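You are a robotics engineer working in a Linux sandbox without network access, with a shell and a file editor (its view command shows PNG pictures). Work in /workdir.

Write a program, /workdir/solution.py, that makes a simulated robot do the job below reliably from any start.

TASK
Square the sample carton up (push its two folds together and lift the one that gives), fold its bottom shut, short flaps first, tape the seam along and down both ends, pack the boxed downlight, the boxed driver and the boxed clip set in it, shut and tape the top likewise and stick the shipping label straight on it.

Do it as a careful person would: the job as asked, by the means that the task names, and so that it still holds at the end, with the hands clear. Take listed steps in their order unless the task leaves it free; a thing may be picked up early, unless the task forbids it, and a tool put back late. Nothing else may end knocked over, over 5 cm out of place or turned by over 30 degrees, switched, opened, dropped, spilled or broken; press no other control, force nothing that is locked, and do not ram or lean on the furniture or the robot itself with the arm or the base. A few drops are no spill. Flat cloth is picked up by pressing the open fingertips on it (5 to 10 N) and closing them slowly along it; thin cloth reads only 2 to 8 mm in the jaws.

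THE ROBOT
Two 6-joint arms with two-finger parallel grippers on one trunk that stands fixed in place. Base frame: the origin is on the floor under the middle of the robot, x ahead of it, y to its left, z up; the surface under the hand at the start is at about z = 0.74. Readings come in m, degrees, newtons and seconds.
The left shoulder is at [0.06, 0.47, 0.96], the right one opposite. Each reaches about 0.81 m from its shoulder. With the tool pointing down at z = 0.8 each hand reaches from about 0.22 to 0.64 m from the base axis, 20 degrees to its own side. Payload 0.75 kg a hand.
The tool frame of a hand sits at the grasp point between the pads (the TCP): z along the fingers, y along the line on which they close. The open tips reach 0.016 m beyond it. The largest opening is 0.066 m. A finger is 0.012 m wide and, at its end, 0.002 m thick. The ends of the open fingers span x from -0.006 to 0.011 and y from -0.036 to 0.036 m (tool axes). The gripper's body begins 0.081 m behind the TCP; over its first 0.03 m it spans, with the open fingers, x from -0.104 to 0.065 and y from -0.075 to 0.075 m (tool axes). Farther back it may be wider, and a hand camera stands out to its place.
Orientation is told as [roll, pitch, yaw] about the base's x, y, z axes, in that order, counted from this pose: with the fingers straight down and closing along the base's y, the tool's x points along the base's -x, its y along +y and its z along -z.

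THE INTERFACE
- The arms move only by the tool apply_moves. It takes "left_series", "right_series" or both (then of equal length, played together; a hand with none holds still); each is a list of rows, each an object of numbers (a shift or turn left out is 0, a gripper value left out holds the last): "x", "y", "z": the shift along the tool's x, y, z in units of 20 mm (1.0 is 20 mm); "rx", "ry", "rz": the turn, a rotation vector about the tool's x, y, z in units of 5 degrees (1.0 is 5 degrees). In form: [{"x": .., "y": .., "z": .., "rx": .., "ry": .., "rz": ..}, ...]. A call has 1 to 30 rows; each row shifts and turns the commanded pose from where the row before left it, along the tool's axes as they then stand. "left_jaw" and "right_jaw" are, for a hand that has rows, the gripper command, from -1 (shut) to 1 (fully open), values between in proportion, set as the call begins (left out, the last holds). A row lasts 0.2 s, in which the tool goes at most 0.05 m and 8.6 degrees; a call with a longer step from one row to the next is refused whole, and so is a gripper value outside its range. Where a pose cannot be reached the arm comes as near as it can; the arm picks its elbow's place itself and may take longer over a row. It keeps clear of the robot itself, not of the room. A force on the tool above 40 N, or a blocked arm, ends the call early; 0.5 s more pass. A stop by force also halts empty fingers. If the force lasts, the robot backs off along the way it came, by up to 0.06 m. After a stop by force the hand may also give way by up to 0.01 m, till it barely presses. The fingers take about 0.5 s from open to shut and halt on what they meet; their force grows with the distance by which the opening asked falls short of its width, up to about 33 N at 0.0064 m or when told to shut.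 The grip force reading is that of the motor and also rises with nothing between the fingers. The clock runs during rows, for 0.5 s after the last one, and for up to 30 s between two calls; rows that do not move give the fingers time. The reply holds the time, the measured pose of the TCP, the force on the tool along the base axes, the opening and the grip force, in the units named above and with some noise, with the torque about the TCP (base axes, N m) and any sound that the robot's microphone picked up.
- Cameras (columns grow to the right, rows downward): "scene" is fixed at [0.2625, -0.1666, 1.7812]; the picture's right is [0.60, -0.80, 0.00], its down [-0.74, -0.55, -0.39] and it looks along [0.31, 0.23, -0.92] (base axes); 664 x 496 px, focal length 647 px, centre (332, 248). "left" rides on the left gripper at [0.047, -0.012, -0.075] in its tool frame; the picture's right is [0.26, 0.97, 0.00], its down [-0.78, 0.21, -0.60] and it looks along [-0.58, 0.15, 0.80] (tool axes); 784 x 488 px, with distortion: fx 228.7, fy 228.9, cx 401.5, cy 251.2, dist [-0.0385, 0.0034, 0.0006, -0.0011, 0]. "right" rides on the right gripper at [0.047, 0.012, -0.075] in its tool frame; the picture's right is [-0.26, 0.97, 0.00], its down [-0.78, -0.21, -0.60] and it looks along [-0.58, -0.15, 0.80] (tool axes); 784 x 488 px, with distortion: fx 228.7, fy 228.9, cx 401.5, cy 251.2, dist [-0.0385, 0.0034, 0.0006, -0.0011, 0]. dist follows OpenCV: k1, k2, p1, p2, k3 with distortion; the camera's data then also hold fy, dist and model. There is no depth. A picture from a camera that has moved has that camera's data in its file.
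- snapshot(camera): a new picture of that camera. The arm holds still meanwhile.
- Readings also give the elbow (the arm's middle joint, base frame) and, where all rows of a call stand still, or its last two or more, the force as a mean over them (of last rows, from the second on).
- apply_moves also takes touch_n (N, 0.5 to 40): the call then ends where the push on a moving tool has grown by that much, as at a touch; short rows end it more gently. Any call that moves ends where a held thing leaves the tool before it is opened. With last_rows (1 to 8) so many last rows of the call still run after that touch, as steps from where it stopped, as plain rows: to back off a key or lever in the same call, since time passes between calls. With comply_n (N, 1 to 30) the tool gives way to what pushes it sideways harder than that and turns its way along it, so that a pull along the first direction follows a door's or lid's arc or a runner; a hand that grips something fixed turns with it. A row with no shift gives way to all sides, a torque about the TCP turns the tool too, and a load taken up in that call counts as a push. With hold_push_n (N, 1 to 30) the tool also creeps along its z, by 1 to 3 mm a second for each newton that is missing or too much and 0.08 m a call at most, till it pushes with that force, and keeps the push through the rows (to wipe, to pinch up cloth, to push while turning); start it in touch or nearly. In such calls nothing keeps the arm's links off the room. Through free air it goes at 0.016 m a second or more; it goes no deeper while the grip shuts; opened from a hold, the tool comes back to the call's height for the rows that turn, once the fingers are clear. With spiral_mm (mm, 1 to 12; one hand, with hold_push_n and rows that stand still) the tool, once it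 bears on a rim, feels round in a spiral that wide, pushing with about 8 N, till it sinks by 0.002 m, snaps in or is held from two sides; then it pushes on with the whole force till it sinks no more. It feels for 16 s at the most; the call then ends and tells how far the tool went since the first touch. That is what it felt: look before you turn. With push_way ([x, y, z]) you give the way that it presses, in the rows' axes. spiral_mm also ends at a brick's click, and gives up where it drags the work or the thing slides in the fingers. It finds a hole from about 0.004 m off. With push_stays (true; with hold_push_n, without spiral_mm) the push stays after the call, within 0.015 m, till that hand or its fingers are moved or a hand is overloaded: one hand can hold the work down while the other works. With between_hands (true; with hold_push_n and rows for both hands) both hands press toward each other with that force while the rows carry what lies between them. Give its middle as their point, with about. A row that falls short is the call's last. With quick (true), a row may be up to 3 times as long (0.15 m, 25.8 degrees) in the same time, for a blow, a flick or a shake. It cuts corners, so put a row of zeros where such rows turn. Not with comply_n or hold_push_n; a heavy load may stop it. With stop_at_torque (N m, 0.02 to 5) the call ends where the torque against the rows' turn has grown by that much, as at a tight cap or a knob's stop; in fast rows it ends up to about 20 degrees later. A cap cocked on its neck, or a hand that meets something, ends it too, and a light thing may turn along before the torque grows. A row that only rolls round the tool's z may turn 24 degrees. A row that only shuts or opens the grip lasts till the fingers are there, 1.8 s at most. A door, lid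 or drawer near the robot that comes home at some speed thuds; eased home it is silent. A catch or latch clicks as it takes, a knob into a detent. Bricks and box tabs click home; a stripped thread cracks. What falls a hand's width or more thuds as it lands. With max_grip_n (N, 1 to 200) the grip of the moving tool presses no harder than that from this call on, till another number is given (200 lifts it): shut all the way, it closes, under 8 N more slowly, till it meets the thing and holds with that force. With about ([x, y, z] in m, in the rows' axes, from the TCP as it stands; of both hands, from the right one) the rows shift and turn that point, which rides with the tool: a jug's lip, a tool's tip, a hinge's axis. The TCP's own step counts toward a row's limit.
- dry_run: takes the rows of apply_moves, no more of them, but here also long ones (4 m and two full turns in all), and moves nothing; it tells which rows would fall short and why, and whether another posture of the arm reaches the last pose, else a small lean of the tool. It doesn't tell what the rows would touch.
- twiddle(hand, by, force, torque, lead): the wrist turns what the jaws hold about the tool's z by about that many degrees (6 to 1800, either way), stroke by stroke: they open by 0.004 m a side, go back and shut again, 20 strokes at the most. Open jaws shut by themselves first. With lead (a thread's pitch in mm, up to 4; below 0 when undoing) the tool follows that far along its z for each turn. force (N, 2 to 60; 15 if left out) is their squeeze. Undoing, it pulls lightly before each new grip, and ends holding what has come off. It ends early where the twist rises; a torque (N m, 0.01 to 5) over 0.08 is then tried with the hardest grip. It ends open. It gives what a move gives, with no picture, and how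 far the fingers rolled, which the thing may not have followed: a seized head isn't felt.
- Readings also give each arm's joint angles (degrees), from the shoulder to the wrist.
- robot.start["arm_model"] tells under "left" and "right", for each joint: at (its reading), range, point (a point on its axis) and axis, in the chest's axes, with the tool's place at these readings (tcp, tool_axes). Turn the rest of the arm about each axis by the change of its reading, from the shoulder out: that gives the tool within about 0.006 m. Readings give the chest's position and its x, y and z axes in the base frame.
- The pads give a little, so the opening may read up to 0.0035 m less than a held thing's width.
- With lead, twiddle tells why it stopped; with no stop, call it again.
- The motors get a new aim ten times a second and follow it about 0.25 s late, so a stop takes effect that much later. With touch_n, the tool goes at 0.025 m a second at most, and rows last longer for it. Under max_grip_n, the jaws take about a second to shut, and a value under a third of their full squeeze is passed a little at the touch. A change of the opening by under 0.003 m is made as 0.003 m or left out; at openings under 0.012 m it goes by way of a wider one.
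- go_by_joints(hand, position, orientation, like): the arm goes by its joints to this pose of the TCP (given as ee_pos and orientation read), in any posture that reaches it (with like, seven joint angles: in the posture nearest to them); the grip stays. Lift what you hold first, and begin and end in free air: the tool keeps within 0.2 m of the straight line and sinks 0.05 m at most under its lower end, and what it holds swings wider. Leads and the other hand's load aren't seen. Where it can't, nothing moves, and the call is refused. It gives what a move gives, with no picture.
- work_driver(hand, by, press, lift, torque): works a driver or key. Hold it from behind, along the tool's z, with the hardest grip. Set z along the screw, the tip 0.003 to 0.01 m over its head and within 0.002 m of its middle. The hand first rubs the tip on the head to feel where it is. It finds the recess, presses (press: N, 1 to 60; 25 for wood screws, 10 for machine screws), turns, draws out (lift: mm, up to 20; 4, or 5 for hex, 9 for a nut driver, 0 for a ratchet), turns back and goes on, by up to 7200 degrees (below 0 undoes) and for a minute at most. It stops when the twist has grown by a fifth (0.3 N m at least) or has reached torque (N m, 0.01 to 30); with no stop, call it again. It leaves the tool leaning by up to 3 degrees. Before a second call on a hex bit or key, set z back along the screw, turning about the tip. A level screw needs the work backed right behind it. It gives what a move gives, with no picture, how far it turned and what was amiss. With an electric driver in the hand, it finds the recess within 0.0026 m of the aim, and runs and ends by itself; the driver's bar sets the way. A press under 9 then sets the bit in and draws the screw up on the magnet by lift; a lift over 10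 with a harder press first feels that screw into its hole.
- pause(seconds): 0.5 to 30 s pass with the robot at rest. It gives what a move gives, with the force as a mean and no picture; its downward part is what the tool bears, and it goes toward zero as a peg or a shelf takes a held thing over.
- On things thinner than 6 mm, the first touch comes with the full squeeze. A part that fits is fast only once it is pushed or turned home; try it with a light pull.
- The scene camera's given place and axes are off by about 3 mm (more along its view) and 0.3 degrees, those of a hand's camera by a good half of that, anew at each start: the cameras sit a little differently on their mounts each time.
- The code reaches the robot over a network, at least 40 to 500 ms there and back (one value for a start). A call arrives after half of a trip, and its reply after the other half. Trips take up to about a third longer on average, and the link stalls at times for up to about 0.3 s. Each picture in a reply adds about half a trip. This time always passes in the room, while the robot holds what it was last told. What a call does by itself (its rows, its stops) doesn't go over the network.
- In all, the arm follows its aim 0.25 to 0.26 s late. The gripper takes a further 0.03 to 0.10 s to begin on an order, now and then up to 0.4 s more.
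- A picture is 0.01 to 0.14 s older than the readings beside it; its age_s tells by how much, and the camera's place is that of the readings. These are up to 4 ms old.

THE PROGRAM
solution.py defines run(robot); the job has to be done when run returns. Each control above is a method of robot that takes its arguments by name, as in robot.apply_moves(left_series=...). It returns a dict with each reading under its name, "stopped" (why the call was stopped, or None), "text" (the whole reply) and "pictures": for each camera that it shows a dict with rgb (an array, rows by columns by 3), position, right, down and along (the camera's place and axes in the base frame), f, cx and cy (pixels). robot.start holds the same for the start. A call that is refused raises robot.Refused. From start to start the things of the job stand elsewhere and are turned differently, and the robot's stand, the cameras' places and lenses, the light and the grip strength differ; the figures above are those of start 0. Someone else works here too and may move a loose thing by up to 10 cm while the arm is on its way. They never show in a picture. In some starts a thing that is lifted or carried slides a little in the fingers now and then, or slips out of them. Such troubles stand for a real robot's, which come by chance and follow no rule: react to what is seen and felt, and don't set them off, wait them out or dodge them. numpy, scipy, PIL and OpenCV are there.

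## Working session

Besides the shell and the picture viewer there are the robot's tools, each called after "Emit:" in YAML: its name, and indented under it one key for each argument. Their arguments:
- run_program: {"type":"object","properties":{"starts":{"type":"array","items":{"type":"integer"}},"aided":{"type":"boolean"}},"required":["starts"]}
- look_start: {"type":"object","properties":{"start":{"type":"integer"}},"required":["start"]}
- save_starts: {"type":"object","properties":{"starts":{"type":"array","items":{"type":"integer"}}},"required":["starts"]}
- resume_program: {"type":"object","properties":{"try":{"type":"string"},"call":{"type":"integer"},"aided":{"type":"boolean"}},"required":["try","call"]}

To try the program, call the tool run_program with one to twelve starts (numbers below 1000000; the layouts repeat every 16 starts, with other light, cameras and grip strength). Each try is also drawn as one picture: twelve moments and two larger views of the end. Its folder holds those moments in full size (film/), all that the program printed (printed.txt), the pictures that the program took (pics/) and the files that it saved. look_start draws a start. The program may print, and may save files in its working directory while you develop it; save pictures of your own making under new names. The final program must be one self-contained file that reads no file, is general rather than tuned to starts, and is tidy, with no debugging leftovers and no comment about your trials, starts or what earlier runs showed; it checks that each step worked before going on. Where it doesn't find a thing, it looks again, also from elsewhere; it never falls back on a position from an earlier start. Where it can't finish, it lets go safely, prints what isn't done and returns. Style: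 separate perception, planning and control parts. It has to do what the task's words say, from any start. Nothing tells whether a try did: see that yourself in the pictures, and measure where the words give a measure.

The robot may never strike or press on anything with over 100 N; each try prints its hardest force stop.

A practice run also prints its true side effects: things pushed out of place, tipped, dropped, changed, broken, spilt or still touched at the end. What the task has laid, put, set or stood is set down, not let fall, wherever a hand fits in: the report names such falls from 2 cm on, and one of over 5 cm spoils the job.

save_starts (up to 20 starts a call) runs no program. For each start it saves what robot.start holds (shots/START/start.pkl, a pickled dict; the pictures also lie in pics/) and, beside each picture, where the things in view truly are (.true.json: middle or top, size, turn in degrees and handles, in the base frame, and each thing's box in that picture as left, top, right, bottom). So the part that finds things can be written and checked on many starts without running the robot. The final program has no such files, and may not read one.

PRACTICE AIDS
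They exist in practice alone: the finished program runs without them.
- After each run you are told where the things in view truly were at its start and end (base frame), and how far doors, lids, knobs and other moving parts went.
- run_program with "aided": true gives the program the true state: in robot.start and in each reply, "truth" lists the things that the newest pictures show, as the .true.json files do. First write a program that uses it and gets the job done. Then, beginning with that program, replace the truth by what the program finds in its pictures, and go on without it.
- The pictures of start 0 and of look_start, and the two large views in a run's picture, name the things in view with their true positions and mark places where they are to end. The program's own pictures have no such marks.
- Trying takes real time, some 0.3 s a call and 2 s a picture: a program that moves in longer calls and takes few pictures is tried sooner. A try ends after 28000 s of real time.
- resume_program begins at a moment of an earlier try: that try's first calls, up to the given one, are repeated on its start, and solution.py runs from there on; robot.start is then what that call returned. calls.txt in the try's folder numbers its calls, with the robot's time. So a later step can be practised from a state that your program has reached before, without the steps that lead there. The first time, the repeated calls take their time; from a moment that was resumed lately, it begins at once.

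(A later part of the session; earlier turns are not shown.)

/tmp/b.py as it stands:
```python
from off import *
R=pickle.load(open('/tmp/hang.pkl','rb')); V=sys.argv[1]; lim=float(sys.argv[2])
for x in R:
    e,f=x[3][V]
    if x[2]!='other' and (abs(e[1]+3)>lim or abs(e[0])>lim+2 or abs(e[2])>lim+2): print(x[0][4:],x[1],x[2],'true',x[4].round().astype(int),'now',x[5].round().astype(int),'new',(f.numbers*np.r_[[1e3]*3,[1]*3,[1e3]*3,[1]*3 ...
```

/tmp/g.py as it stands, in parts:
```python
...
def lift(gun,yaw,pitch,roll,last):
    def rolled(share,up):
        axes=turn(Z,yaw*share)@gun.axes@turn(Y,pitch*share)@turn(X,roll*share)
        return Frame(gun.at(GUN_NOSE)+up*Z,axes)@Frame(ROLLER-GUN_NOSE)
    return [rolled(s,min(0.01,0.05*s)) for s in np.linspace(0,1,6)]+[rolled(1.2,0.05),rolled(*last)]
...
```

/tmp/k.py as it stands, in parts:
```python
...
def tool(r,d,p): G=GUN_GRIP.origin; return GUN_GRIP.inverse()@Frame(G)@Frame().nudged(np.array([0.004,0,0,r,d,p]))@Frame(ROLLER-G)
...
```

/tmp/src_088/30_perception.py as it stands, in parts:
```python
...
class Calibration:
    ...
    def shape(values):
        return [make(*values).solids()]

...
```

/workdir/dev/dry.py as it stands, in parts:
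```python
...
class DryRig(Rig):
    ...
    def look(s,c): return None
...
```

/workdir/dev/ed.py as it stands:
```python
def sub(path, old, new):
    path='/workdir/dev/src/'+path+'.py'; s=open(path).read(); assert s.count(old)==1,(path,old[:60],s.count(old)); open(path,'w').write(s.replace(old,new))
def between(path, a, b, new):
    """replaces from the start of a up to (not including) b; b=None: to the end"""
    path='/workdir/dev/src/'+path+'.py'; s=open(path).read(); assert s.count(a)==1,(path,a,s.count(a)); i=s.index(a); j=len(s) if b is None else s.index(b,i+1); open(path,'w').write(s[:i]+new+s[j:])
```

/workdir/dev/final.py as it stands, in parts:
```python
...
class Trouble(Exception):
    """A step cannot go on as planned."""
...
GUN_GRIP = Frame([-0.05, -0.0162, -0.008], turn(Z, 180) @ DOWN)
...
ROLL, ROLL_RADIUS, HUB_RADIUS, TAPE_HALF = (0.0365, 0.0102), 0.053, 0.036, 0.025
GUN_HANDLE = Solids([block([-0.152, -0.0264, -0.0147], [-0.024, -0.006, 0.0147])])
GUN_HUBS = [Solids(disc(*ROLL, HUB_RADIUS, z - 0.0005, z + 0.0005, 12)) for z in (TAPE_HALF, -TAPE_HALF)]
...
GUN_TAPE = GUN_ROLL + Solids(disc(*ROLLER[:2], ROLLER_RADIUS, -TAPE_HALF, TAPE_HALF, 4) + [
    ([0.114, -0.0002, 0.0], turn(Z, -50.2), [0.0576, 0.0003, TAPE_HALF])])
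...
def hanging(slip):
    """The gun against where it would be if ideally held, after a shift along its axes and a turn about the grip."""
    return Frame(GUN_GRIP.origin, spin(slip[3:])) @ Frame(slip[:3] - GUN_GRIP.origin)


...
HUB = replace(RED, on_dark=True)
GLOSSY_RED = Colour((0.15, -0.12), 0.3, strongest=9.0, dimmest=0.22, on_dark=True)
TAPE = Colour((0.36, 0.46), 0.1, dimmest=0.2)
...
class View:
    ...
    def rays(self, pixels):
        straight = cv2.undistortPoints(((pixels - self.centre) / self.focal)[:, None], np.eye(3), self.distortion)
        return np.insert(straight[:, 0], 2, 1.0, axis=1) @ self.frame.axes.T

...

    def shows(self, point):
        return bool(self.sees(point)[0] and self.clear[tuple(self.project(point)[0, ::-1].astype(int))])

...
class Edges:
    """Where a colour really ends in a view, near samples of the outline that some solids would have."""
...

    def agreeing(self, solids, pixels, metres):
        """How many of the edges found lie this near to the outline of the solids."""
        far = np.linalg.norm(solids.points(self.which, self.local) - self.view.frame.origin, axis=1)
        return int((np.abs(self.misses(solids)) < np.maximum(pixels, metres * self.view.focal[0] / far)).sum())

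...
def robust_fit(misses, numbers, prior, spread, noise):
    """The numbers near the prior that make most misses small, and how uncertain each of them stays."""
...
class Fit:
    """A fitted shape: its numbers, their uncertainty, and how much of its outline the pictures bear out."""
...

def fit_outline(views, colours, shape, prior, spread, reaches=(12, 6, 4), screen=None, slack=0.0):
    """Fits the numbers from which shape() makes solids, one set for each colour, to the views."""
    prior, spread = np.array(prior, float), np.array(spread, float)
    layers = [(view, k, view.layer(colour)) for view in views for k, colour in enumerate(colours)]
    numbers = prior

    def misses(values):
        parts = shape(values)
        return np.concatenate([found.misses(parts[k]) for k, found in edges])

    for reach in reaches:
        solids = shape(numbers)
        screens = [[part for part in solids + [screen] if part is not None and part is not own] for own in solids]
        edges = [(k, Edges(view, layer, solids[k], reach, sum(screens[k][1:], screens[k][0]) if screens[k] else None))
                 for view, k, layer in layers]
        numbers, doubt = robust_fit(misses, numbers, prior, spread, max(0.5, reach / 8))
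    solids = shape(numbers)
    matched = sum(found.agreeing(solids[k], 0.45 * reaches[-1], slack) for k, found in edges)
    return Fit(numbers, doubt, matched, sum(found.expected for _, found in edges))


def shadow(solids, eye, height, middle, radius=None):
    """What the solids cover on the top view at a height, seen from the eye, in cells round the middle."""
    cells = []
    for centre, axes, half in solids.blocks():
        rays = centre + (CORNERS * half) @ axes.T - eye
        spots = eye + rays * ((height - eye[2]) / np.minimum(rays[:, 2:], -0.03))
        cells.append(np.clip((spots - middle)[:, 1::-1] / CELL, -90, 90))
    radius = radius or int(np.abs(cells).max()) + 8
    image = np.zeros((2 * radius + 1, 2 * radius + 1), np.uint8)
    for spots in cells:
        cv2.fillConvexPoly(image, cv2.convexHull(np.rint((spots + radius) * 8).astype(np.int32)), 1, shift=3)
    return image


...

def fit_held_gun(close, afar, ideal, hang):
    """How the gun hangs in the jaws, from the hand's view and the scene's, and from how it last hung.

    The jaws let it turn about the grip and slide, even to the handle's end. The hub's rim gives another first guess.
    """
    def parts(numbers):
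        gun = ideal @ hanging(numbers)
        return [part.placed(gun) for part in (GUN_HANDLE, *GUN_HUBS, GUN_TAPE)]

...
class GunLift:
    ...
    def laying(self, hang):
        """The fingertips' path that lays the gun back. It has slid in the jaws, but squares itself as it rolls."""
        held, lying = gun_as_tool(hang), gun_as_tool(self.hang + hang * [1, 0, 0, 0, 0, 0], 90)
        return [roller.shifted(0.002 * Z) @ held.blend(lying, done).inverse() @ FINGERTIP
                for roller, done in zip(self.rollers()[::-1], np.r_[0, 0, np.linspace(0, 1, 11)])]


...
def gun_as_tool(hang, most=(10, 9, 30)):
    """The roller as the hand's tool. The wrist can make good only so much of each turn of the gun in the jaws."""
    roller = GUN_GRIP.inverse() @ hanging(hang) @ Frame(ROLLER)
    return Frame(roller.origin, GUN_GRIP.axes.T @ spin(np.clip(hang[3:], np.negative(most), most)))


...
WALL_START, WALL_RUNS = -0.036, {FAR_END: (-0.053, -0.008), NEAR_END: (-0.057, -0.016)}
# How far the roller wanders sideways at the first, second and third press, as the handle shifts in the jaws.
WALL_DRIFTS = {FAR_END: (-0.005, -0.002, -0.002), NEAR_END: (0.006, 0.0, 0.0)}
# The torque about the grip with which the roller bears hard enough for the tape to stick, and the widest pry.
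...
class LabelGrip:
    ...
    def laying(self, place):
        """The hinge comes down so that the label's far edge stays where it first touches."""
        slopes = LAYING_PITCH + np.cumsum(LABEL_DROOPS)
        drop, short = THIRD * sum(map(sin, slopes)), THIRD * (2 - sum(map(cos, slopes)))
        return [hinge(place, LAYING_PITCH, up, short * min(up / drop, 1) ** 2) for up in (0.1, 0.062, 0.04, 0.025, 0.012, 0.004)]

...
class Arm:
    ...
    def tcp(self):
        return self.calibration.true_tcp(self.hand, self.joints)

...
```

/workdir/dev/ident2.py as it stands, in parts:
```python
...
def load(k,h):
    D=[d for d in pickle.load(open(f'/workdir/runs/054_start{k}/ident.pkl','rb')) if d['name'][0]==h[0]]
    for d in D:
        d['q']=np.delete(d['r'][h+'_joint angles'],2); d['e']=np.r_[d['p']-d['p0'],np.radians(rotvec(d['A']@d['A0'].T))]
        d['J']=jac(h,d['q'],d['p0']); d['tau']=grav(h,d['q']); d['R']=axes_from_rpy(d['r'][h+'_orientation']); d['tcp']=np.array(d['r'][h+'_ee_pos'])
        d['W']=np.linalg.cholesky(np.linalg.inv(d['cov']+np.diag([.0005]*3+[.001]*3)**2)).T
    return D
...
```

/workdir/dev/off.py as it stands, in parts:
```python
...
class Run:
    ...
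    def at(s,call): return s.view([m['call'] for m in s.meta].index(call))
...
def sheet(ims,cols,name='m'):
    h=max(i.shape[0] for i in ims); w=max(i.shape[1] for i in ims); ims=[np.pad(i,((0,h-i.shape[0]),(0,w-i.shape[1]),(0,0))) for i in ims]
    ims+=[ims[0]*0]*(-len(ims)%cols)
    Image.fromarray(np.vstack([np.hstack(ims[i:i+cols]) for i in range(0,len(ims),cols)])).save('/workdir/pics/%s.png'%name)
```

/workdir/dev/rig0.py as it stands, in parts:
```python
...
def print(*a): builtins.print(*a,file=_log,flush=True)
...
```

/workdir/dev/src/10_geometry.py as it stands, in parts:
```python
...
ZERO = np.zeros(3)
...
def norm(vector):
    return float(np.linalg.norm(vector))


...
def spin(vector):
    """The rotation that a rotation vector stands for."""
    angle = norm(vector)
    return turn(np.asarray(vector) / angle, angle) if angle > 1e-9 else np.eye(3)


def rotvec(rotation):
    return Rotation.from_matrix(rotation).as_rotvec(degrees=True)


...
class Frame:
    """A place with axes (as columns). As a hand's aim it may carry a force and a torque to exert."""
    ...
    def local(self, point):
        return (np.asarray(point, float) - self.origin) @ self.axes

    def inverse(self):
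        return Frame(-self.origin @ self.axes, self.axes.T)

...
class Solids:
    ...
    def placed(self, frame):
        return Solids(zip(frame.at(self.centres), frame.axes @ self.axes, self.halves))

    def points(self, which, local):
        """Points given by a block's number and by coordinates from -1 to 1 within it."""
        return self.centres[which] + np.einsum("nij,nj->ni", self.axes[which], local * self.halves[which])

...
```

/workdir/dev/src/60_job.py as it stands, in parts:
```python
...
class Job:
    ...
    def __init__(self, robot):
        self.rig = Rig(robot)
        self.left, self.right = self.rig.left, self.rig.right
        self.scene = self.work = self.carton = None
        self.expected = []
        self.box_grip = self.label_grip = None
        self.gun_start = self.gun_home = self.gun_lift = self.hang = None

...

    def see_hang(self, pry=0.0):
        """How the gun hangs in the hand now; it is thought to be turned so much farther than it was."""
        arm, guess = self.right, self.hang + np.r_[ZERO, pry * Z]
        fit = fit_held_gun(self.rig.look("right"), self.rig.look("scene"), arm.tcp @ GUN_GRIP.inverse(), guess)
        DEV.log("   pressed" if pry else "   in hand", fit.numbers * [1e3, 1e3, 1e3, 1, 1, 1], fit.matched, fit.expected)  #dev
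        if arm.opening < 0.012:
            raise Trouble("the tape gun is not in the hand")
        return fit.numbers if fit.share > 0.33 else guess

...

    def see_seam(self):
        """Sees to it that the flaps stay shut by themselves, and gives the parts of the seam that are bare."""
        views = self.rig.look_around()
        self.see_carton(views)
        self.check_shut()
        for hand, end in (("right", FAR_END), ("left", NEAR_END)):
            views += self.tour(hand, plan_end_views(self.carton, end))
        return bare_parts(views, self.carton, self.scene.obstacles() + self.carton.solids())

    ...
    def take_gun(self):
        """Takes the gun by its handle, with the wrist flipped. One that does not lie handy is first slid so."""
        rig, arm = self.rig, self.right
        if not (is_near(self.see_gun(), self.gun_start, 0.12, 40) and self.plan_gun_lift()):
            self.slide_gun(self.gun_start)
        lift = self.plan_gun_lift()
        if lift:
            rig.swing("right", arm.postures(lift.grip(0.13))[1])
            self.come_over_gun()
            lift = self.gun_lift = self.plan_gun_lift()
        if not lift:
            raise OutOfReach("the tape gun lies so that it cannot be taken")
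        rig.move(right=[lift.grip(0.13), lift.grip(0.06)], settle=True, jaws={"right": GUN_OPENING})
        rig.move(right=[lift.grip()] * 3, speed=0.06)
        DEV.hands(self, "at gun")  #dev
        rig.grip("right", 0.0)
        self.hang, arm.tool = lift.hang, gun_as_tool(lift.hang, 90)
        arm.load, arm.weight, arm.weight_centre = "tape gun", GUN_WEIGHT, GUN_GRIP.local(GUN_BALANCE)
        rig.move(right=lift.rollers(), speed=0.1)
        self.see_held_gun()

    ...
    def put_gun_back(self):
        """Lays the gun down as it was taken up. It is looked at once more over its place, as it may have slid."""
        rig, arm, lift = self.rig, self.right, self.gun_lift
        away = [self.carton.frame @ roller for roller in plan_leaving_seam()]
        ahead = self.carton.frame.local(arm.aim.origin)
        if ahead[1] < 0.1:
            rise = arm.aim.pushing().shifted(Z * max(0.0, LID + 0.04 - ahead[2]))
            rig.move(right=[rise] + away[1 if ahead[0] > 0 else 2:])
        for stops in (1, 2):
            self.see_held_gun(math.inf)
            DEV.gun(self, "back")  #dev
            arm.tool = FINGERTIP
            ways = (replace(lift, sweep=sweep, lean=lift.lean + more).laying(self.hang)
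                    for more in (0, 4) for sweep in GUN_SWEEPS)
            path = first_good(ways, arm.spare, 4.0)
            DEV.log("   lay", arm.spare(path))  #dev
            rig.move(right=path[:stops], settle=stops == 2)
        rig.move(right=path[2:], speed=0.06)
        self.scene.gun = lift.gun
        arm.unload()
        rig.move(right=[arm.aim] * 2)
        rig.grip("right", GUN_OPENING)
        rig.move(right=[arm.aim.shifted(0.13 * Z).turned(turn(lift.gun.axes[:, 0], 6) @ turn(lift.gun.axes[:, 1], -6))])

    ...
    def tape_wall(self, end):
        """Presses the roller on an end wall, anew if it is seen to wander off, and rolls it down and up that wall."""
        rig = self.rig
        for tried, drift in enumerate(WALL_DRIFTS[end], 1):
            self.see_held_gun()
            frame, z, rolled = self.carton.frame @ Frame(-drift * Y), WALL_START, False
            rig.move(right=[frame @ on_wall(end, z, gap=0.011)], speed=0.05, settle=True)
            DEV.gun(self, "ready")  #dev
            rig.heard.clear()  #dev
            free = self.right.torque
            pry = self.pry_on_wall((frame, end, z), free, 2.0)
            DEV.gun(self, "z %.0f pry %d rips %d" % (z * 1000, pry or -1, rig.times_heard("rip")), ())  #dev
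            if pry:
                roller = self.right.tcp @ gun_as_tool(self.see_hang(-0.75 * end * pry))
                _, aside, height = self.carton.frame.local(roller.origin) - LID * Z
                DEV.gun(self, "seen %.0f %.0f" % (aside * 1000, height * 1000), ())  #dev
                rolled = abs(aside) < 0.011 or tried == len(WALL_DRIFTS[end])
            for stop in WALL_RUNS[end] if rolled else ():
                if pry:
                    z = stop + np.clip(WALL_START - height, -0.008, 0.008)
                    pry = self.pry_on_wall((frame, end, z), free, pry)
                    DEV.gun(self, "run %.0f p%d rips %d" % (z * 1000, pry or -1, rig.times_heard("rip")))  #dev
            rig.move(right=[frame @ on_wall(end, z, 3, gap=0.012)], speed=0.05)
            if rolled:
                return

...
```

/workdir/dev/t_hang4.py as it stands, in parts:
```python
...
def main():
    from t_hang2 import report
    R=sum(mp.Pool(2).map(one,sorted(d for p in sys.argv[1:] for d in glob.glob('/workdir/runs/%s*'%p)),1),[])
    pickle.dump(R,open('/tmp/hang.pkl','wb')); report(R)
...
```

```bash
cd /workdir; cp -r dev/src dev/src_099; cat > /tmp/e.py <<'EOF'
from ed import *
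sub('30_perception','''    def shows(self, point):''','''    def seen_from(self, frame):
        view = copy.copy(self)
        view.frame = frame
        return view

    def shows(self, point):''')
sub('30_perception','''    def agreeing(self, solids, pixels, metres):''','''    def agreeing(self, solids, frame, pixels, metres):''')
sub('30_perception','''        far = np.linalg.norm(solids.points(self.which, self.local) - self.view.frame.origin, axis=1)
        return int((np.abs(self.misses(solids)) < np.maximum''','''        far = np.linalg.norm(solids.points(self.which, self.local) - frame.origin, axis=1)
        return int((np.abs(self.misses(solids, frame)) < np.maximum''')
between('30_perception','def fit_outline(','def shadow(','''def fit_outline(views, colours, shape, prior, spread, reaches=(12, 6, 4), screen=None, slack=0.0, start=None,
                camera=lambda view, numbers: view.frame):
    """Fits the numbers from which shape() makes solids, one set for each colour, to the views."""
    prior, spread = np.array(prior, float), np.array(spread, float)
    layers = [(view, k, view.layer(colour)) for view in views for k, colour in enumerate(colours)]
    numbers = prior if start is None else start

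    def misses(values):
        parts, frames = shape(values), {view: camera(view, values) for view in views}
        return np.concatenate([found.misses(parts[k], frames[view]) for view, k, found in edges])

    for reach in reaches:
        solids = shape(numbers)
        others = [[part for part in solids + [screen] if part is not None and part is not own] for own in solids]
        screens = [sum(parts[1:], parts[0]) if parts else None for parts in others]
        edges = [(view, k, Edges(view.seen_from(camera(view, numbers)), layer, solids[k], reach, screens[k]))
                 for view, k, layer in layers]
        numbers, doubt = robust_fit(misses, numbers, prior, spread, max(0.5, reach / 8))
    solids = shape(numbers)
    matched = sum(found.agreeing(solids[k], camera(view, numbers), 0.45 * reaches[-1], slack) for view, k, found in edges)
    return Fit(numbers, doubt, matched, sum(found.expected for *_, found in edges))


''')
between('30_perception','def fit_held_gun(',None,'''HELD_GUN_COLOURS = [GLOSSY_RED, HUB, HUB, TAPE]


def held_gun_parts(frame):
    return [part.placed(frame) for part in (GUN_HANDLE, *GUN_HUBS, GUN_TAPE)]


def fit_held_gun(close, afar, ideal, hang):
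    """Roughly how the gun hangs in the jaws, from the hand's view and the scene's, and from how it last hung.

    The jaws let it turn about the grip and slide, even to the handle's end. The hub's rim gives another first guess.
    """
    def rim_misses(numbers):
        gun = ideal @ hanging(numbers)
        eye, ways = gun.local(close.frame.origin), close.rays(rim) @ gun.axes
        spots = eye + ways * (math.copysign(TAPE_HALF, eye[2]) - eye[2]) / ways[:, 2:]
        return np.r_[(np.hypot(*(spots[:, :2] - ROLL).T) - HUB_RADIUS) / 0.001, (numbers - hang) / spread]

    def refined(guess, reaches):
        return fit_outline([close, afar], HELD_GUN_COLOURS, lambda v: held_gun_parts(ideal @ hanging(v)), guess, spread, reaches)

    spread = np.array([0.005, 0.001, 0.003, 4, 6, 5])
    blobs = cv2.findContours((close.layer(HUB)[0] > 0.5).astype(np.uint8), cv2.RETR_EXTERNAL, cv2.CHAIN_APPROX_NONE)[0]
    rim = max((blob[:, 0] for blob in blobs if blob[:, 0, 1].min() < 3), key=len, default=np.zeros((0, 2)))
    rim = rim[rim.min(1) > 3][::6]
    guesses = [hang, least_squares(rim_misses, hang, x_scale=spread, loss="soft_l1").x] if len(rim) > 15 else [hang]
    fits = [refined(guess, (30, 16, 8, 7)) for guess in guesses]
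    slips = list(itertools.product(np.arange(0.03, 0.11, 0.012), (-10, 8)))
    for doubtful, least, settings, pries in ((0.55, 0.0, ((0.0, 0), (0.012, 12)), (-20, -12, -4, 4, 12)),
                                             (0.4, 0.5, slips, (-12, 0, 12))):
        if max(fits, key=lambda fit: fit.merit).share < doubtful:
            more = (refined(np.array([out, 0, -0.002, 0, droop, pry]), (30, 16, 8, 7))
                    for (out, droop), pry in itertools.product(settings, pries))
            fits += [fit for fit in more if fit.share > least]
    return refined(max(fits, key=lambda fit: fit.merit).numbers, (12, 8, 7))


@dataclass(frozen=True)
class Hold:
    """How the gun is held: its slip in the jaws, and the shift and turn by which the hand stands off its reading.

    The two are told apart, as the hand's camera goes with the hand, and as the jaws let the gun slip only in some ways.
    """
    slip: np.ndarray
    stray: np.ndarray = field(default_factory=lambda: np.zeros(6))
    spread: tuple = (0.004, 0.002, 0.003, 2, 6, 2) + (0.003,) * 3 + (1,) * 3
    LATER_SPREAD = (0.003, 0.0003, 0.001, 2, 4, 4) + (0.002,) * 3 + (0.7,) * 3

    @property
    def hang(self):
        """The slip that has the gun in the same place with the hand where it is read."""
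        gun = GUN_GRIP @ Frame(self.stray[:3], spin(self.stray[3:])) @ GUN_GRIP.inverse() @ hanging(self.slip)
        return np.r_[(gun.origin - GUN_GRIP.origin) @ gun.axes + GUN_GRIP.origin, rotvec(gun.axes)]

    def followed(self, close, afar, tcp, pry=0.0):
        """The hold that the hand's view and the scene's now show; it is thought to be pried so much farther."""
        def hand(numbers):
            return tcp @ Frame(numbers[6:9], spin(numbers[9:]))

        def parts(numbers):
            return held_gun_parts(hand(numbers) @ GUN_GRIP.inverse() @ hanging(numbers[:6]))

        def camera(view, numbers):
            return hand(numbers) @ tcp.inverse() @ view.frame if view is close else view.frame

        close.clear[:] = 1
        expected = replace(self, slip=self.slip + np.r_[ZERO, pry * Z])
        rough = fit_held_gun(close, afar, tcp @ GUN_GRIP.inverse(), expected.hang)
        DEV.rough = rough  #dev
        if rough.share < 0.33:
            return expected
        kept, slid = (np.r_[np.where(taken, rough.numbers, self.slip), self.stray] for taken in np.array([[0, 0, 0, 0, 0, 1], [1, 0, 0, 0, 1, 1]]))
        prior = slid if abs(slid[0] - kept[0]) > 0.008 else kept
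        fit = max((fit_outline([close, afar], HELD_GUN_COLOURS, parts, prior, self.spread, (24, 12, 7), start=start, camera=camera)
                   for start in (kept, slid, *DEV.more(slid, pry))), key=lambda fit: fit.merit)
        DEV.fit = fit  #dev
        return Hold(*np.split(fit.numbers, 2), self.LATER_SPREAD)
''')
EOF
./py /tmp/e.py; head -30 dev/src/10_geometry.py; grep -n "agreeing" dev/src/*.py; grep -n "class.*Dev\|^DEV" dev/build.py dev/src/*.py; cat dev/build.py
```

```text
"""Squares up the sample carton, shuts and tapes it round the three boxes, and labels it.

The parts, in this order: geometry, the robot's and the things' shapes, perception, planning,
control, and the steps of the job. Units are metres, degrees, newtons and seconds.
"""
import copy
import itertools
import math
import re
from contextlib import suppress
from dataclasses import dataclass, field, replace
from functools import partial

import cv2
import numpy as np
from scipy.ndimage import map_coordinates
from scipy.optimize import least_squares
from scipy.spatial.transform import Rotation


class Trouble(Exception):
    """A step cannot go on as planned."""


class OutOfReach(Trouble):
    """An arm cannot take a pose or follow a path."""


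# ======================================================================================
# Geometry
dev/src/30_perception.py:175:    def agreeing(self, solids, frame, pixels, metres):
dev/src/30_perception.py:236:    matched = sum(found.agreeing(solids[k], camera(view, numbers), 0.45 * reaches[-1], slack) for view, k, found in edges)
"""src/*.py -> dev/prog.py (with #dev lines) and dev/final.py (without)"""
import glob,re
src=''.join(open(f).read() for f in sorted(glob.glob('/workdir/dev/src/*.py')))
open('/workdir/dev/prog.py','w').write(src)
open('/workdir/dev/final.py','w').write(''.join(l for l in src.splitlines(True) if '#dev' not in l))
```

```bash
cd /workdir; python3 dev/build.py; cat > dev/t_hang6.py <<'EOF'
from off import *
import t_hang4 as T
class D:
    def __init__(s,more): s.more=more
    def log(s,*a): pass
class Track:
    def __init__(s,more): s.more=more
    def __call__(s,a,b,ideal,n,lift,pressed):
        prog.DEV=D(s.more)
        if lift is not None: s.h=Hold(lift)
        pry=0.0
        if pressed: pry=float(np.clip(n[5]-s.h.slip[5]+np.random.default_rng(a.call).normal()*2,-17,17))
        h=s.h.followed(a,b,ideal@GUN_GRIP,pry)
        f=getattr(prog.DEV,'fit',None) or Fit(np.r_[h.slip,h.stray],0,0,1)
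        if not pressed: s.h=h
        return ideal@hanging(h.hang),f
T.VARS={'A':Track(lambda slid,pry:()),'B':Track(lambda slid,pry:[slid+np.r_[0,0,0,0,8,np.sign(pry)*5,np.zeros(6)]] if pry else ())}
if __name__=='__main__': T.main()
EOF
time ./py dev/t_hang6.py 099 095; ./py /tmp/b.py B 9 | cut -c1-220
```

```text
Still running in the background as job /tmp/bash_jobs.1000/26c9d9d52ba0 (pid 18814).
```

```bash
cat /tmp/bash_jobs.1000/26c9d9d52ba0/stdout /tmp/bash_jobs.1000/26c9d9d52ba0/stderr; ps aux | grep t_hang6 | head -4
```

```text
agent    19148  0.0  0.0   4320  2640 ?        S    13:49   0:00 grep t_hang6
```

```bash
cd /workdir; ls runs/099_start17 runs/099_start17/film | head -30; ls runs/099_start17/pics | tail -5
```

```text
runs/099_start17:
calls.txt
dev.pkl
film
film.png
log.txt
pics
printed.txt
solution.py

runs/099_start17/film:
00_0s.png
01_561s.png
02_1015s.png
03_1329s.png
04_1472s.png
05_1744s.png
06_1864s.png
07_2020s.png
08_2183s.png
09_2290s.png
10_2436s.png
11_2507s.png
963_right.png
966_right.json
966_right.png
969_right.json
969_right.png
```

View /workdir/runs/099_start17/film/11_2507s.png

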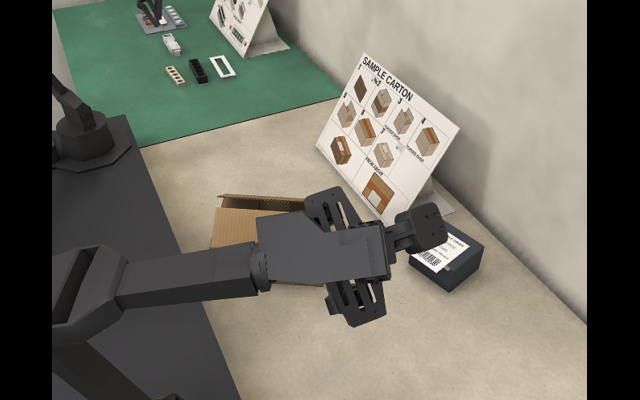

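```bash
sleep 100; cat /tmp/bash_jobs.1000/26c9d9d52ba0/stdout /tmp/bash_jobs.1000/26c9d9d52ba0/stderr
```

```text
far    now  58 mean [-1.1  0.7 -1.1] sd [2.4 2.6 1.6] y range -6 6 
far    A    58 mean [-0.2 -0.6 -1.1] sd [1.9 3.  1.9] y range -7 6 share 0.70
far    B    58 mean [-0.2 -0.6 -1.1] sd [1.9 3.  1.9] y range -7 6 share 0.70
Pfar   now  58 mean [-4.3 -3.5 -3.3] sd [6.  9.5 4.7] y range -36 7 
Pfar   A    58 mean [-2.4 -3.4 -2.8] sd [6.1 9.2 4.2] y range -33 8 share 0.60
Pfar   B    58 mean [-2.5 -3.5 -2.8] sd [6.1 9.3 4.2] y range -33 8 share 0.61
top0   now  63 mean [-1.7  2.5 -0.5] sd [2.3 5.3 1.5] y range -5 25 
top0   A    63 mean [-2.6 -1.2 -0.9] sd [1.9 3.4 1.8] y range -8 9 share 0.60
top0   B    63 mean [-2.6 -1.2 -0.9] sd [1.9 3.4 1.8] y range -8 9 share 0.60
top1   now  65 mean [-2.2  2.  -0.1] sd [2.6 7.2 1.7] y range -16 26 
top1   A    65 mean [-3.1 -2.  -0.6] sd [1.7 3.4 1.5] y range -8 10 share 0.55
top1   B    65 mean [-3.1 -2.  -0.6] sd [1.7 3.4 1.5] y range -8 10 share 0.55
near   now  82 mean [-0.6  1.7  1.5] sd [3.7 7.  4.3] y range -22 22 
near   A    82 mean [-1.2 -4.2  2.1] sd [3.2 5.7 3.7] y range -24 13 share 0.50
near   B    82 mean [-1.2 -4.2  2.1] sd [3.2 5.7 3.7] y range -24 13 share 0.50
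Pnear  now  78 mean [-0.8  0.2  2.4] sd [3.  6.6 3.7] y range -24 22 
Pnear  A    78 mean [-0.5 -5.1  1.6] sd [2.2 5.1 2.5] y range -25 6 share 0.58
Pnear  B    78 mean [-0.6 -5.   1.7] sd [2.2 4.9 2.4] y range -25 6 share 0.59
start14 479 Pfar true [ 5  3  0 -3  6 14] now [ 4  1 -2 -4  2 11] new [ 4  0 -1 -4  2 11  0  0  0  0  0  0] 0.61 [-11 -13  -8] [-11 -12  -8]
start14 596 Pfar true [ 6  3 -2 -4  5 18] now [ 6  2 -3 -4 -4 12] new [ 6  0 -3 -4 -4 11 -1  0  0  0  0  0] 0.57 [-20 -27 -13] [-22 -29 -15]
start14 628 Pfar true [20  3  1 -3 14 15] now [18  3 -2 -3  9 11] new [18 -1  1 -3  9 11  0  0  0  0  1  0] 0.56 [-10 -15  -8] [-15 -22 -12]
start15 904 Pnear true [  8   3   4   3   6 -18] now [ 12  -3   5   2   5 -18] new [ 12  -1   6  -1   5 -18   0  -1   0   0   1   0] 0.53 [-3 -4  9] [  0 -14   4]
start15 1057 near true [ 12   4   4   2   4 -13] now [  9  -2   6   2   2 -13] new [ 14  -1   6  -1   3 -13   0  -1   0   0   1   0] 0.50 [-9 -8  3] [ -1 -13   3]
start15 1067 Pnear true [ 13   5   4   3   4 -21] now [ 15  -4   5   4   3 -21] new [ 16  -1   6  -2   5 -21   2  -2  -2   0   1  -1] 0.43 [-4 -2  9] [  3 -12   2]
start17 310 far true [ 3  1  6 -7 -2 -1] now [ 2  0  0 -7 -3  0] new [ 2  1 -1 -7 -3  0  1  0  1  0  0  0] 0.78 [2 5 0] [2 6 1]
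start17 320 Pfar true [ 5  0  6 -4 -1  9] now [ 3  0  0 -4 -1  9] new [ 3  0 -1 -4 -1  9  1  1  1  0  0  0] 0.70 [ 1  5 -1] [ 0  7 -1]
start17 478 near true [ 1 -1 -4 -6 -2  0] now [ 2  0  6 -1 -5  8] new [ 2  1  0 -4 -7  8  1  4 -2  1  0  1] 0.39 [ 16 -22 -19] [ 15 -24 -15]
start21 465 near true [ 0  1 -1 -7 -5 -1] now [ 0 -1 -6  3 -1  6] new [-3  1 -1 -9 -1  7  0  3 -1  0  0  1] 0.35 [ 14  22 -15] [ 13  10 -17]
start21 484 near true [  0   0   0  -2  -9 -12] now [  1   1   1  -1  -8 -12] new [ -3   1  -2  -8  -3 -11   0   3  -1   0   0   1] 0.48 [1 2 1] [ 0 13  0]
start42 336 Pfar true [11 -3 -4 -1 11  8] now [ 9  0 -8  0 10  8] new [10 -2 -6  0 10  8 -1  1  5  0 -1 -1] 0.68 [ 3  2 -2] [ 3  8 -1]
start42 716 Pfar true [ 0 -3 -1 -2  5  8] now [ 1 -2 -2 -2  4  7] new [ 1 -1 -3 -2  5  7 -1  2  4  0  0  0] 0.73 [-2  0  0] [-1  8 -1]
start42 745 top1 true [ 4 -3  0  0  6  1] now [ 3  0 -3  0  6  0] new [ 4  0 -3  0  7  0 -1  2  3  0  0  0] 0.61 [-1  4 -1] [-2  9 -1]
start8 744 near true [  5   6  -4   1   9 -13] now [  7  -1   1  -2   9 -13] new [  7   0   2  -3   9 -13   0  -4   3  -1   2   0] 0.54 [-4 -6  7] [ -3 -13   4]
start8 768 Ptop1 true [  8   6  -4   2   6 -15] now [  9  -2   1   0   5 -16] new [  9   0   2   0   5 -16   1  -5   4  -1   2   0] 0.58 [-6 -9 11] [ -2 -13   3]
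start1 744 Pfar true [ 9 -2  5 -4  5 15] now [ 7  1  1 -3 -1 11] new [ 8  0  3 -4 -2 10  1  0  0  0  0  0] 0.52 [-10 -16 -11] [-13 -21 -10]
start14 752 Pfar true [ 5  0  0 -4  8 18] now [ 7  0 -2 -3 -2 12] new [ 7  0 -2 -4 -2 12 -1 -1 -1  0  0  0] 0.56 [-21 -30 -13] [-19 -33 -13]
start14 775 Pfar true [13  0  3 -6 14 18] now [14  0  2 -1  5 12] new [14 -1  2 -1  6 12 -1 -1  0  0  1  0] 0.52 [-20 -29 -13] [-18 -31 -13]
start14 793 Pfar true [18  0  4 -6 17 18] now [16 -1  4  0  8 12] new [17 -1  2 -3  8 13  0 -1 -1  0  1  0] 0.45 [-21 -31 -15] [-18 -33 -13]
start17 340 top0 true [ 7  0  6 -2  7  0] now [6 0 0 0 7 0] new [ 6  0 -1  0  7  1  0  2  1  0  0  1] 0.73 [-2  5 -2] [-3  9 -1]
start21 360 near true [ 3  1 -2 -2  2  1] now [ 2  2 -2  0  3  0] new [ 5  1  0 -2 -1 -2 -1 -1  0  0  1  0] 0.55 [-3  4  0] [ -5 -15   4]
start21 789 near true [  4   2  -1  -1   8 -10] now [ 7  6 -2 10  4 -9] new [  7   0   1  -2   3 -11   0  -1   1   0   1   0] 0.59 [ 7 -2 -3] [ -1 -20   5]
start21 797 Pnear true [  4   3   0   0   8 -10] now [  6   8   1  15   5 -10] new [  8   0   2  -2   2 -12   1   0   2   0   1   0] 0.53 [ 5  3 -3] [ -1 -25   4]
start34 603 near true [ 18   4   2   4   7 -14] now [ 18   1   3   5   6 -14] new [ 18  -2   4  -1   6 -14  -1  -3  -2   0   2   0] 0.40 [-3 -3  2] [ -4 -19   1]
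start34 613 Pnear true [ 19   4   3   4   7 -16] now [ 19   1   4   4   6 -16] new [ 18  -2   4  -1   6 -15  -1  -3  -2   0   2   0] 0.00 [-2 -3  2] [ -1 -18  -4]
start35 366 near true [ 4 -2  2 -4  1  0] now [ 7  1  1 -4 -2 -2] new [ 7  1  2 -3 -1 -2  0  2 -1  0  2  0] 0.45 [-1 -9  3] [ -2 -13   4]
start44 397 near true [ 4 -2 11 -7 -2 -1] now [ 3  1  1 -5 -3 -1] new [ 3 -1  1 -4 -2  0  2  0  0  0  1  1] 0.00 [-1  9 -2] [0 8 0]
start7 533 top1 true [ 4  3  8 -8  4  1] now [ 2  3 -2  2  7  1] new [ 2  0  2 -2  5  0  0 -3 -4  0  0  0] 0.46 [-1 26  0] [-3 10 -1]
start7 542 near true [ 3  3 10 -5  4 -1] now [ 2  1  3 -3  5  0] new [ 2  1  3 -3  5 -1  2 -6 -1  0  0  0] 0.47 [-1 10  2] [ 3  8 -1]
start7 555 Pnear true [ 4  4 10 -2  3 -8] now [ 3  3  2  2  4 -8] new [ 3  0  4 -1  3 -8  3 -7 -1  0  0  0] 0.62 [ 1 15 -1] [ 3  6 -2]

real	22m6.929s
user	39m56.748s
sys	0m17.216s
```

```bash
cd /workdir; cat > /tmp/c.py <<'EOF'
from off import *
R=pickle.load(open('/tmp/hang.pkl','rb'))
for ph in ('far','Pfar','top0','top1','near','Pnear'):
    a=np.array([x[3]['now'][0] for x in R if x[2]==ph]); b=np.array([x[3]['A'][0] for x in R if x[2]==ph])
    for w in (0,0.5,0.7,1):
        e=(1-w)*a+w*b; print(ph,w,'mean',e.mean(0),'med y %.1f'%np.median(e[:,1]),'sd',e.std(0),'y',np.percentile(e[:,1],[0,5,95,100]))
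EOF
./py /tmp/c.py; for p in "ready" "seen" "on top" "third" "end rips"; do cat runs/099*/log.txt runs/095*/log.txt | grep "G $p" | sed 's/.*true \[\([^]]*\)\] est \[\([^]]*\)\] aim \[\([^]]*\)\].*/\1 \2 \3/' | ./py -c "
import sys,numpy as np
np.set_printoptions(precision=1,suppress=True)
A=np.array([l.split() for l in sys.stdin],float)
for m in ((A[:,6]<0),(A[:,6]>0)):
    if m.any(): print('$p',m.sum(),'true y',A[m,1].mean().round(1),A[m,1].std().round(1),np.percentile(A[m,1],[0,5,50,95,100]),'est',A[m,4].mean().round(1),'aim',A[m,7].mean().round(1))"; done
```

```text
far 0 mean [-1.1  0.7 -1.1] med y 0.7 sd [2.4 2.6 1.6] y [-6.3 -3.6  4.8  6.5]
far 0.5 mean [-0.6  0.1 -1.1] med y -0.2 sd [1.9 2.7 1.7] y [-6.  -4.5  4.7  5.5]
far 0.7 mean [-0.4 -0.2 -1.1] med y -0.4 sd [1.9 2.8 1.7] y [-5.9 -4.9  4.8  5.8]
far 1 mean [-0.2 -0.6 -1.1] med y -0.9 sd [1.9 3.  1.9] y [-6.7 -5.2  5.1  6.3]
Pfar 0 mean [-4.3 -3.5 -3.3] med y -0.5 sd [6.  9.5 4.7] y [-35.6 -28.9   5.1   7. ]
Pfar 0.5 mean [-3.4 -3.5 -3.1] med y -0.9 sd [5.8 9.  4.3] y [-32.4 -28.3   4.5   6.2]
Pfar 0.7 mean [-3.  -3.4 -3. ] med y -0.7 sd [5.9 9.  4.2] y [-32.7 -28.6   5.4   6.7]
Pfar 1 mean [-2.4 -3.4 -2.8] med y -1.0 sd [6.1 9.2 4.2] y [-33.2 -29.2   5.2   8.4]
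top0 0 mean [-1.7  2.5 -0.5] med y 1.4 sd [2.3 5.3 1.5] y [-4.7 -3.1 13.3 25.3]
top0 0.5 mean [-2.1  0.6 -0.7] med y 0.1 sd [1.9 3.5 1.5] y [-5.4 -4.7  6.8 13.4]
top0 0.7 mean [-2.3 -0.1 -0.8] med y -0.5 sd [1.8 3.2 1.6] y [-6.2 -5.4  5.1  8.6]
top0 1 mean [-2.6 -1.2 -0.9] med y -1.3 sd [1.9 3.4 1.8] y [-8.  -6.4  4.2  8.6]
top1 0 mean [-2.2  2.  -0.1] med y 1.1 sd [2.6 7.2 1.7] y [-15.9  -4.7  22.3  26.5]
top1 0.5 mean [-2.6  0.  -0.4] med y -0.6 sd [1.8 4.7 1.5] y [-10.3  -5.3  10.7  18. ]
top1 0.7 mean [-2.8 -0.8 -0.5] med y -1.4 sd [1.6 3.9 1.5] y [-8.1 -6.   6.8 14.6]
top1 1 mean [-3.1 -2.  -0.6] med y -2.4 sd [1.7 3.4 1.5] y [-7.9 -7.3  2.9  9.5]
near 0 mean [-0.6  1.7  1.5] med y 0.4 sd [3.7 7.  4.3] y [-21.6  -6.7  13.7  21.9]
near 0.5 mean [-0.9 -1.3  1.8] med y -1.8 sd [3.1 5.6 3.6] y [-22.6 -10.3   7.3  15.8]
near 0.7 mean [-1.  -2.5  1.9] med y -2.7 sd [3.1 5.4 3.5] y [-23.  -11.2   6.9  13.4]
near 1 mean [-1.2 -4.2  2.1] med y -4.5 sd [3.2 5.7 3.7] y [-23.6 -12.9   5.   12.9]
Pnear 0 mean [-0.8  0.2  2.4] med y -0.8 sd [3.  6.6 3.7] y [-24.2  -7.2  12.1  21.8]
Pnear 0.5 mean [-0.7 -2.4  2. ] med y -2.7 sd [2.  5.2 2.2] y [-21.7  -8.9   5.3  11.6]
Pnear 0.7 mean [-0.6 -3.5  1.8] med y -3.6 sd [1.9 5.  2.1] y [-20.7  -9.9   3.6   9. ]
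Pnear 1 mean [-0.5 -5.1  1.6] med y -5.2 sd [2.2 5.1 2.5] y [-24.9 -12.5   2.    6.4]
ready 59 true y 4.8 4.7 [-23.   -2.1   6.    9.1  11. ] est 4.5 aim 4.7
ready 82 true y -5.3 6.2 [-34.  -15.   -4.5   3.    9. ] est -5.2 aim -5.2
seen 58 true y 0.1 5.6 [-18.  -9.   1.   7.   9.] est 4.9 aim 4.7
seen 82 true y 4.2 11.3 [-16.  -8.   1.  26.  37.] est -5.1 aim -5.2
on top 65 true y 3.5 2.9 [-3. -1.  4.  9. 12.] est 0.8 aim 0.0
third 65 true y 5.1 3.4 [-1.   0.2  5.  10.  18. ] est 2.1 aim 0.0
end rips 65 true y 2.1 5.6 [-7.  -5.   2.  14.2 22. ] est 0.7 aim 0.0
```

```bash
cd /workdir; cat > /tmp/e.py <<'EOF'
from ed import *
sub('30_perception','''        DEV.rough = rough  #dev
''','''        DEV.log("   pressed" if pry else "   in hand", rough.numbers * [1e3, 1e3, 1e3, 1, 1, 1], rough.matched, rough.expected)  #dev
''')
between('30_perception','''        kept, slid = (np.r_''',None,'''        kept, slid = np.r_[self.slip, self.stray], np.r_[self.slip, self.stray]
        kept[5], slid[[0, 4, 5]] = rough.numbers[5], rough.numbers[[0, 4, 5]]
        prior = slid if abs(slid[0] - kept[0]) > 0.008 else kept
        fit = max((fit_outline([close, afar], HELD_GUN_COLOURS, parts, prior, self.spread, (24, 12, 7), start=start, camera=camera)
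                   for start in (kept, slid)), key=lambda fit: fit.merit)
        DEV.fit = fit; DEV.log("      tracked", fit.numbers * ([1e3] * 3 + [1] * 3) * 2 if 0 else fit.numbers * (([1e3] * 3 + [1] * 3) * 2), fit.matched, fit.expected)  #dev
        return Hold(*np.split(fit.numbers, 2), self.LATER_SPREAD)
''')
sub('30_perception','fit.numbers * ([1e3] * 3 + [1] * 3) * 2 if 0 else ','')
between('60_job','    def see_hang(self','    def see_seam(self','''    def see_hold(self, pry=0.0):
        """How the gun is held now; it is thought to be pried so much farther than it was."""
        views = self.rig.look("right"), self.rig.look("scene")
        if self.right.opening < 0.012:
            raise Trouble("the tape gun is not in the hand")
        return self.hold.followed(*views, self.right.tcp, pry)

    def see_held_gun(self, most_slip=0.03):
        """Looks how the gun hangs in the hand, and makes its roller the tool."""
        self.hold = self.see_hold()
        self.right.tool = gun_as_tool(self.hold.hang)
        if self.hold.slip[0] > most_slip:
            raise Trouble("the tape gun has slid in the fingers")

''')
sub('60_job','self.gun_lift = self.hang = None','self.gun_lift = self.hold = None')
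sub('60_job','self.hang, arm.tool = lift.hang,','self.hold, arm.tool = Hold(lift.hang),')
sub('60_job','.laying(self.hang)','.laying(self.hold.hang)')
sub('60_job','gun_as_tool(self.see_hang(-0.75 * end * pry))','gun_as_tool(self.see_hold(-0.75 * end * pry).hang)')
sub('60_job','rolled = abs(aside) < 0.011','rolled = abs(aside + WALL_DRIFTS[end][-1]) < 0.011')
sub('47_plan_tape','''# How far the roller wanders sideways at the first, second and third press, as the handle shifts in the jaws.
WALL_DRIFTS = {FAR_END: (-0.005, -0.002, -0.002), NEAR_END: (0.006, 0.0, 0.0)}''','''# How far sideways of its aim the roller ends at the first, second and third press, as the handle shifts in the jaws.
WALL_DRIFTS = {FAR_END: (-0.005, -0.002, -0.002), NEAR_END: (0.002, -0.004, -0.004)}''')
EOF
./py /tmp/e.py; python3 dev/build.py; grep -n "\.hang\b" dev/src/60_job.py dev/dry.py; cat dev/dryall.sh; cat dev/src/42_plan_room.py | sed -n '/^def plan_slides/,/^def /p;/^def plan_drawing_in/,/^def /p'; cat dev/src/40_planning.py
```

```text
dev/src/60_job.py:177:        self.right.tool = gun_as_tool(self.hold.hang)
dev/src/60_job.py:601:        self.hold, arm.tool = Hold(lift.hang), gun_as_tool(lift.hang, 90)
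dev/src/60_job.py:625:            ways = (replace(lift, sweep=sweep, lean=lift.lean + more).laying(self.hold.hang)
dev/src/60_job.py:665:                roller = self.right.tcp @ gun_as_tool(self.see_hold(-0.75 * end * pry).hang)
#!/bin/bash
cd /workdir; (./py dev/dry.py 0,1,2,3,4,5,6,7 > /tmp/d1.txt 2>&1 &  ./py dev/dry.py 8,9,10,11,12,13,14,15 > /tmp/d2.txt 2>&1; wait); cat /tmp/d1.txt /tmp/d2.txt | grep -E "FAIL|Error|File" | cut -c1-330;  cat /tmp/d1.txt /tmp/d2.txt | grep -oE "[a-zA-Z]+( [a-z]+)* -?[0-9]+ \([a-z_]+" | awk '{k=$0; sub(/ -?[0-9]+ /," ",k); v=$(NF-1); if(!(k in m)||v<m[k])m[k]=v; n[k]++} END{for(k in m)print k")",m[k],"x"n[k]}' | sort | tr '\n' ';'
def plan_slides(body, start, goal, obstacles, asides):
    """Courses of places (x, y, yaw) on which a flat thing slides to its goal, those that touch least first."""
    def course(aside, turned):
        via = np.r_[(start[:2] + goal[:2]) / 2 + aside, start[2] + turned * (goal[2] - start[2])]
        return [*np.linspace(start, via, 6)[1:], *np.linspace(via, goal, 6)[1:]]

    def merit(choice):
        room = [obstacles.distance(standing(*p[:2], 0, p[2]).at(skin)).min() for p in course(*choice)]
        return np.minimum(room, 0.015).sum() - 0.02 * norm(choice[0]) - 0.001 * abs(choice[1] - 0.5)

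    skin, choices = body.skin(0.04), itertools.product(itertools.product(*asides), (0.5, 0.0, 1.0))
    return [course(*choice) for choice in sorted(choices, key=merit, reverse=True)]


def plan_flat_slide(scene, start, goal):
def plan_drawing_in(box, obstacles):
    """For a box too far off to grip: one finger of the open left hand on its top, and where to draw it."""
    toward = unit((shoulder("left") - box.frame.origin) * [1, 1, 0])
    for lean, back in itertools.product((10, 15, 20, 25), (0, 180)):
        axes = turn(Z, bearing(toward) - 90) @ turn(X, -lean) @ turn(Z, back) @ DOWN
        finger = box.frame.at(Z * box.size[2] / 2)
        tips = Frame(finger + WIDEST / 2 * (toward * cos(lean) - Z * sin(lean)), axes, -7 * Z)
        if can_work_at("left", tips, obstacles):
            return tips, 0.07 * toward
    return None


def carrying(hand, start, end, size, grip):


# ======================================================================================
# Planning: paths and postures
# ======================================================================================

# A parked hand is up at its own side, and its camera looks at the middle of the table.
PARKED = np.array([-25.0, -21.0, 100.0, 41.0, 108.0, -12.0])
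CAMERA_PLACE = np.array([0.047, 0.0, -0.075])


def densify(paths, step, swing=6.0):
    """Paths of equally many frames, cut alike into short steps. Their first frames are left out."""
    dense = [[] for _ in paths]
    for legs in zip(*(zip(path, path[1:]) for path in paths)):
        count = 1
        for a, b in legs:
            offset = a.offset_to(b)
            count = max(count, math.ceil(max(norm(offset[:3]) / step, norm(offset[3:]) / swing,
                                             norm(b.push - a.push) / 3, norm(b.twist - a.twist) / 0.2) - 1e-6))
        for frames, (a, b) in zip(dense, legs):
            frames += [a.blend(b, k / count) for k in range(1, count + 1)]
    return dense


def trace(hand, joints, tcps, margin=1.0):
    """The joint angles with which an arm follows closely spaced poses without a leap."""
    course = []
    for tcp in tcps:
        steps = [wrap(solution - joints) for solution in joint_solutions(hand, tcp)]
        if not steps:
            raise OutOfReach(f"the {hand} arm is too short to reach {np.round(tcp.origin, 2)}")
        step = min(steps, key=norm)
        joints = joints + step
        if joint_margin(joints) < margin or np.abs(step).max() > 60:
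            raise OutOfReach(f"the {hand} arm's joints cannot follow at {np.round(tcp.origin, 2)}: {joints.round()}")
        course.append(joints)
    return course


def first_good(options, merit, enough):
    """The first option with enough merit, or else the best."""
    rated = []
    for option in options:
        rated.append((merit(option), option))
        if rated[-1][0] >= enough:
            break
    return max(rated, key=lambda pair: pair[0])[1]


def peering(eye, target, side):
    """The fingertip's frame with which the hand's camera, standing out to one side, sees the target."""
    axes = axes_along(np.asarray(target) - eye, level(side)) @ turn(Y, 12)
    return Frame(eye - axes @ CAMERA_PLACE, axes) @ FINGERTIP


def calibration_tour(hand, target):
    """Poses that look at the target from many sides and with many turns of the wrist."""
    s = SIDE[hand]
    y = max(s * target[1], -0.06)
    stops = [(0.30, 0.42, 1.08, 30), (0.44, 0.34, 1.05, 75), (0.44, 0.12, 1.10, 110), (0.28, 0.10, 1.09, 60),
             (0.22, 0.26, 1.06, 0), (0.34, 0.13, 1.08, -30), (0.48, 0.30, 1.09, -75), (0.30, 0.18, 1.12, -130),
             (0.40, 0.44, 1.08, -110)]
    return [peering(np.array([x, s * (y + aside), z]), target, 180 + s * roll) for x, aside, z, roll in stops]


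def lookouts(hand, target):
    """Poses at the hand's own side, clear of the upright carton, from which its camera sees the target."""
    s = SIDE[hand]
    eyes = [np.array([x, s * y, z]) for x, y, z in ((0.24, 0.3, 1.15), (0.44, 0.28, 1.14), (0.42, 0.5, 1.1))]
    return [peering(eye, target, bearing((eye - target) * [1, 0.5, 0] - 0.2 * X)) for eye in eyes]
```

```bash
cd /workdir; ./py - <<'EOF'
from off import *
r=Run('099_start17')
vs=[m['call'] for m in r.meta if 412<=m['call']<=426 and m['camera']=='right']
print(vs)
sheet([r.at(c).rgb for c in vs[:4]],2)
print([ (t['name'],t.get('centre'),t.get('yaw'),t.get('tilt')) for m in r.meta if m['call'] in vs for t in m['truth'] if 'gun' in t['name']])
EOF
```

```text
[412, 415, 418, 421, 424]
[]
```

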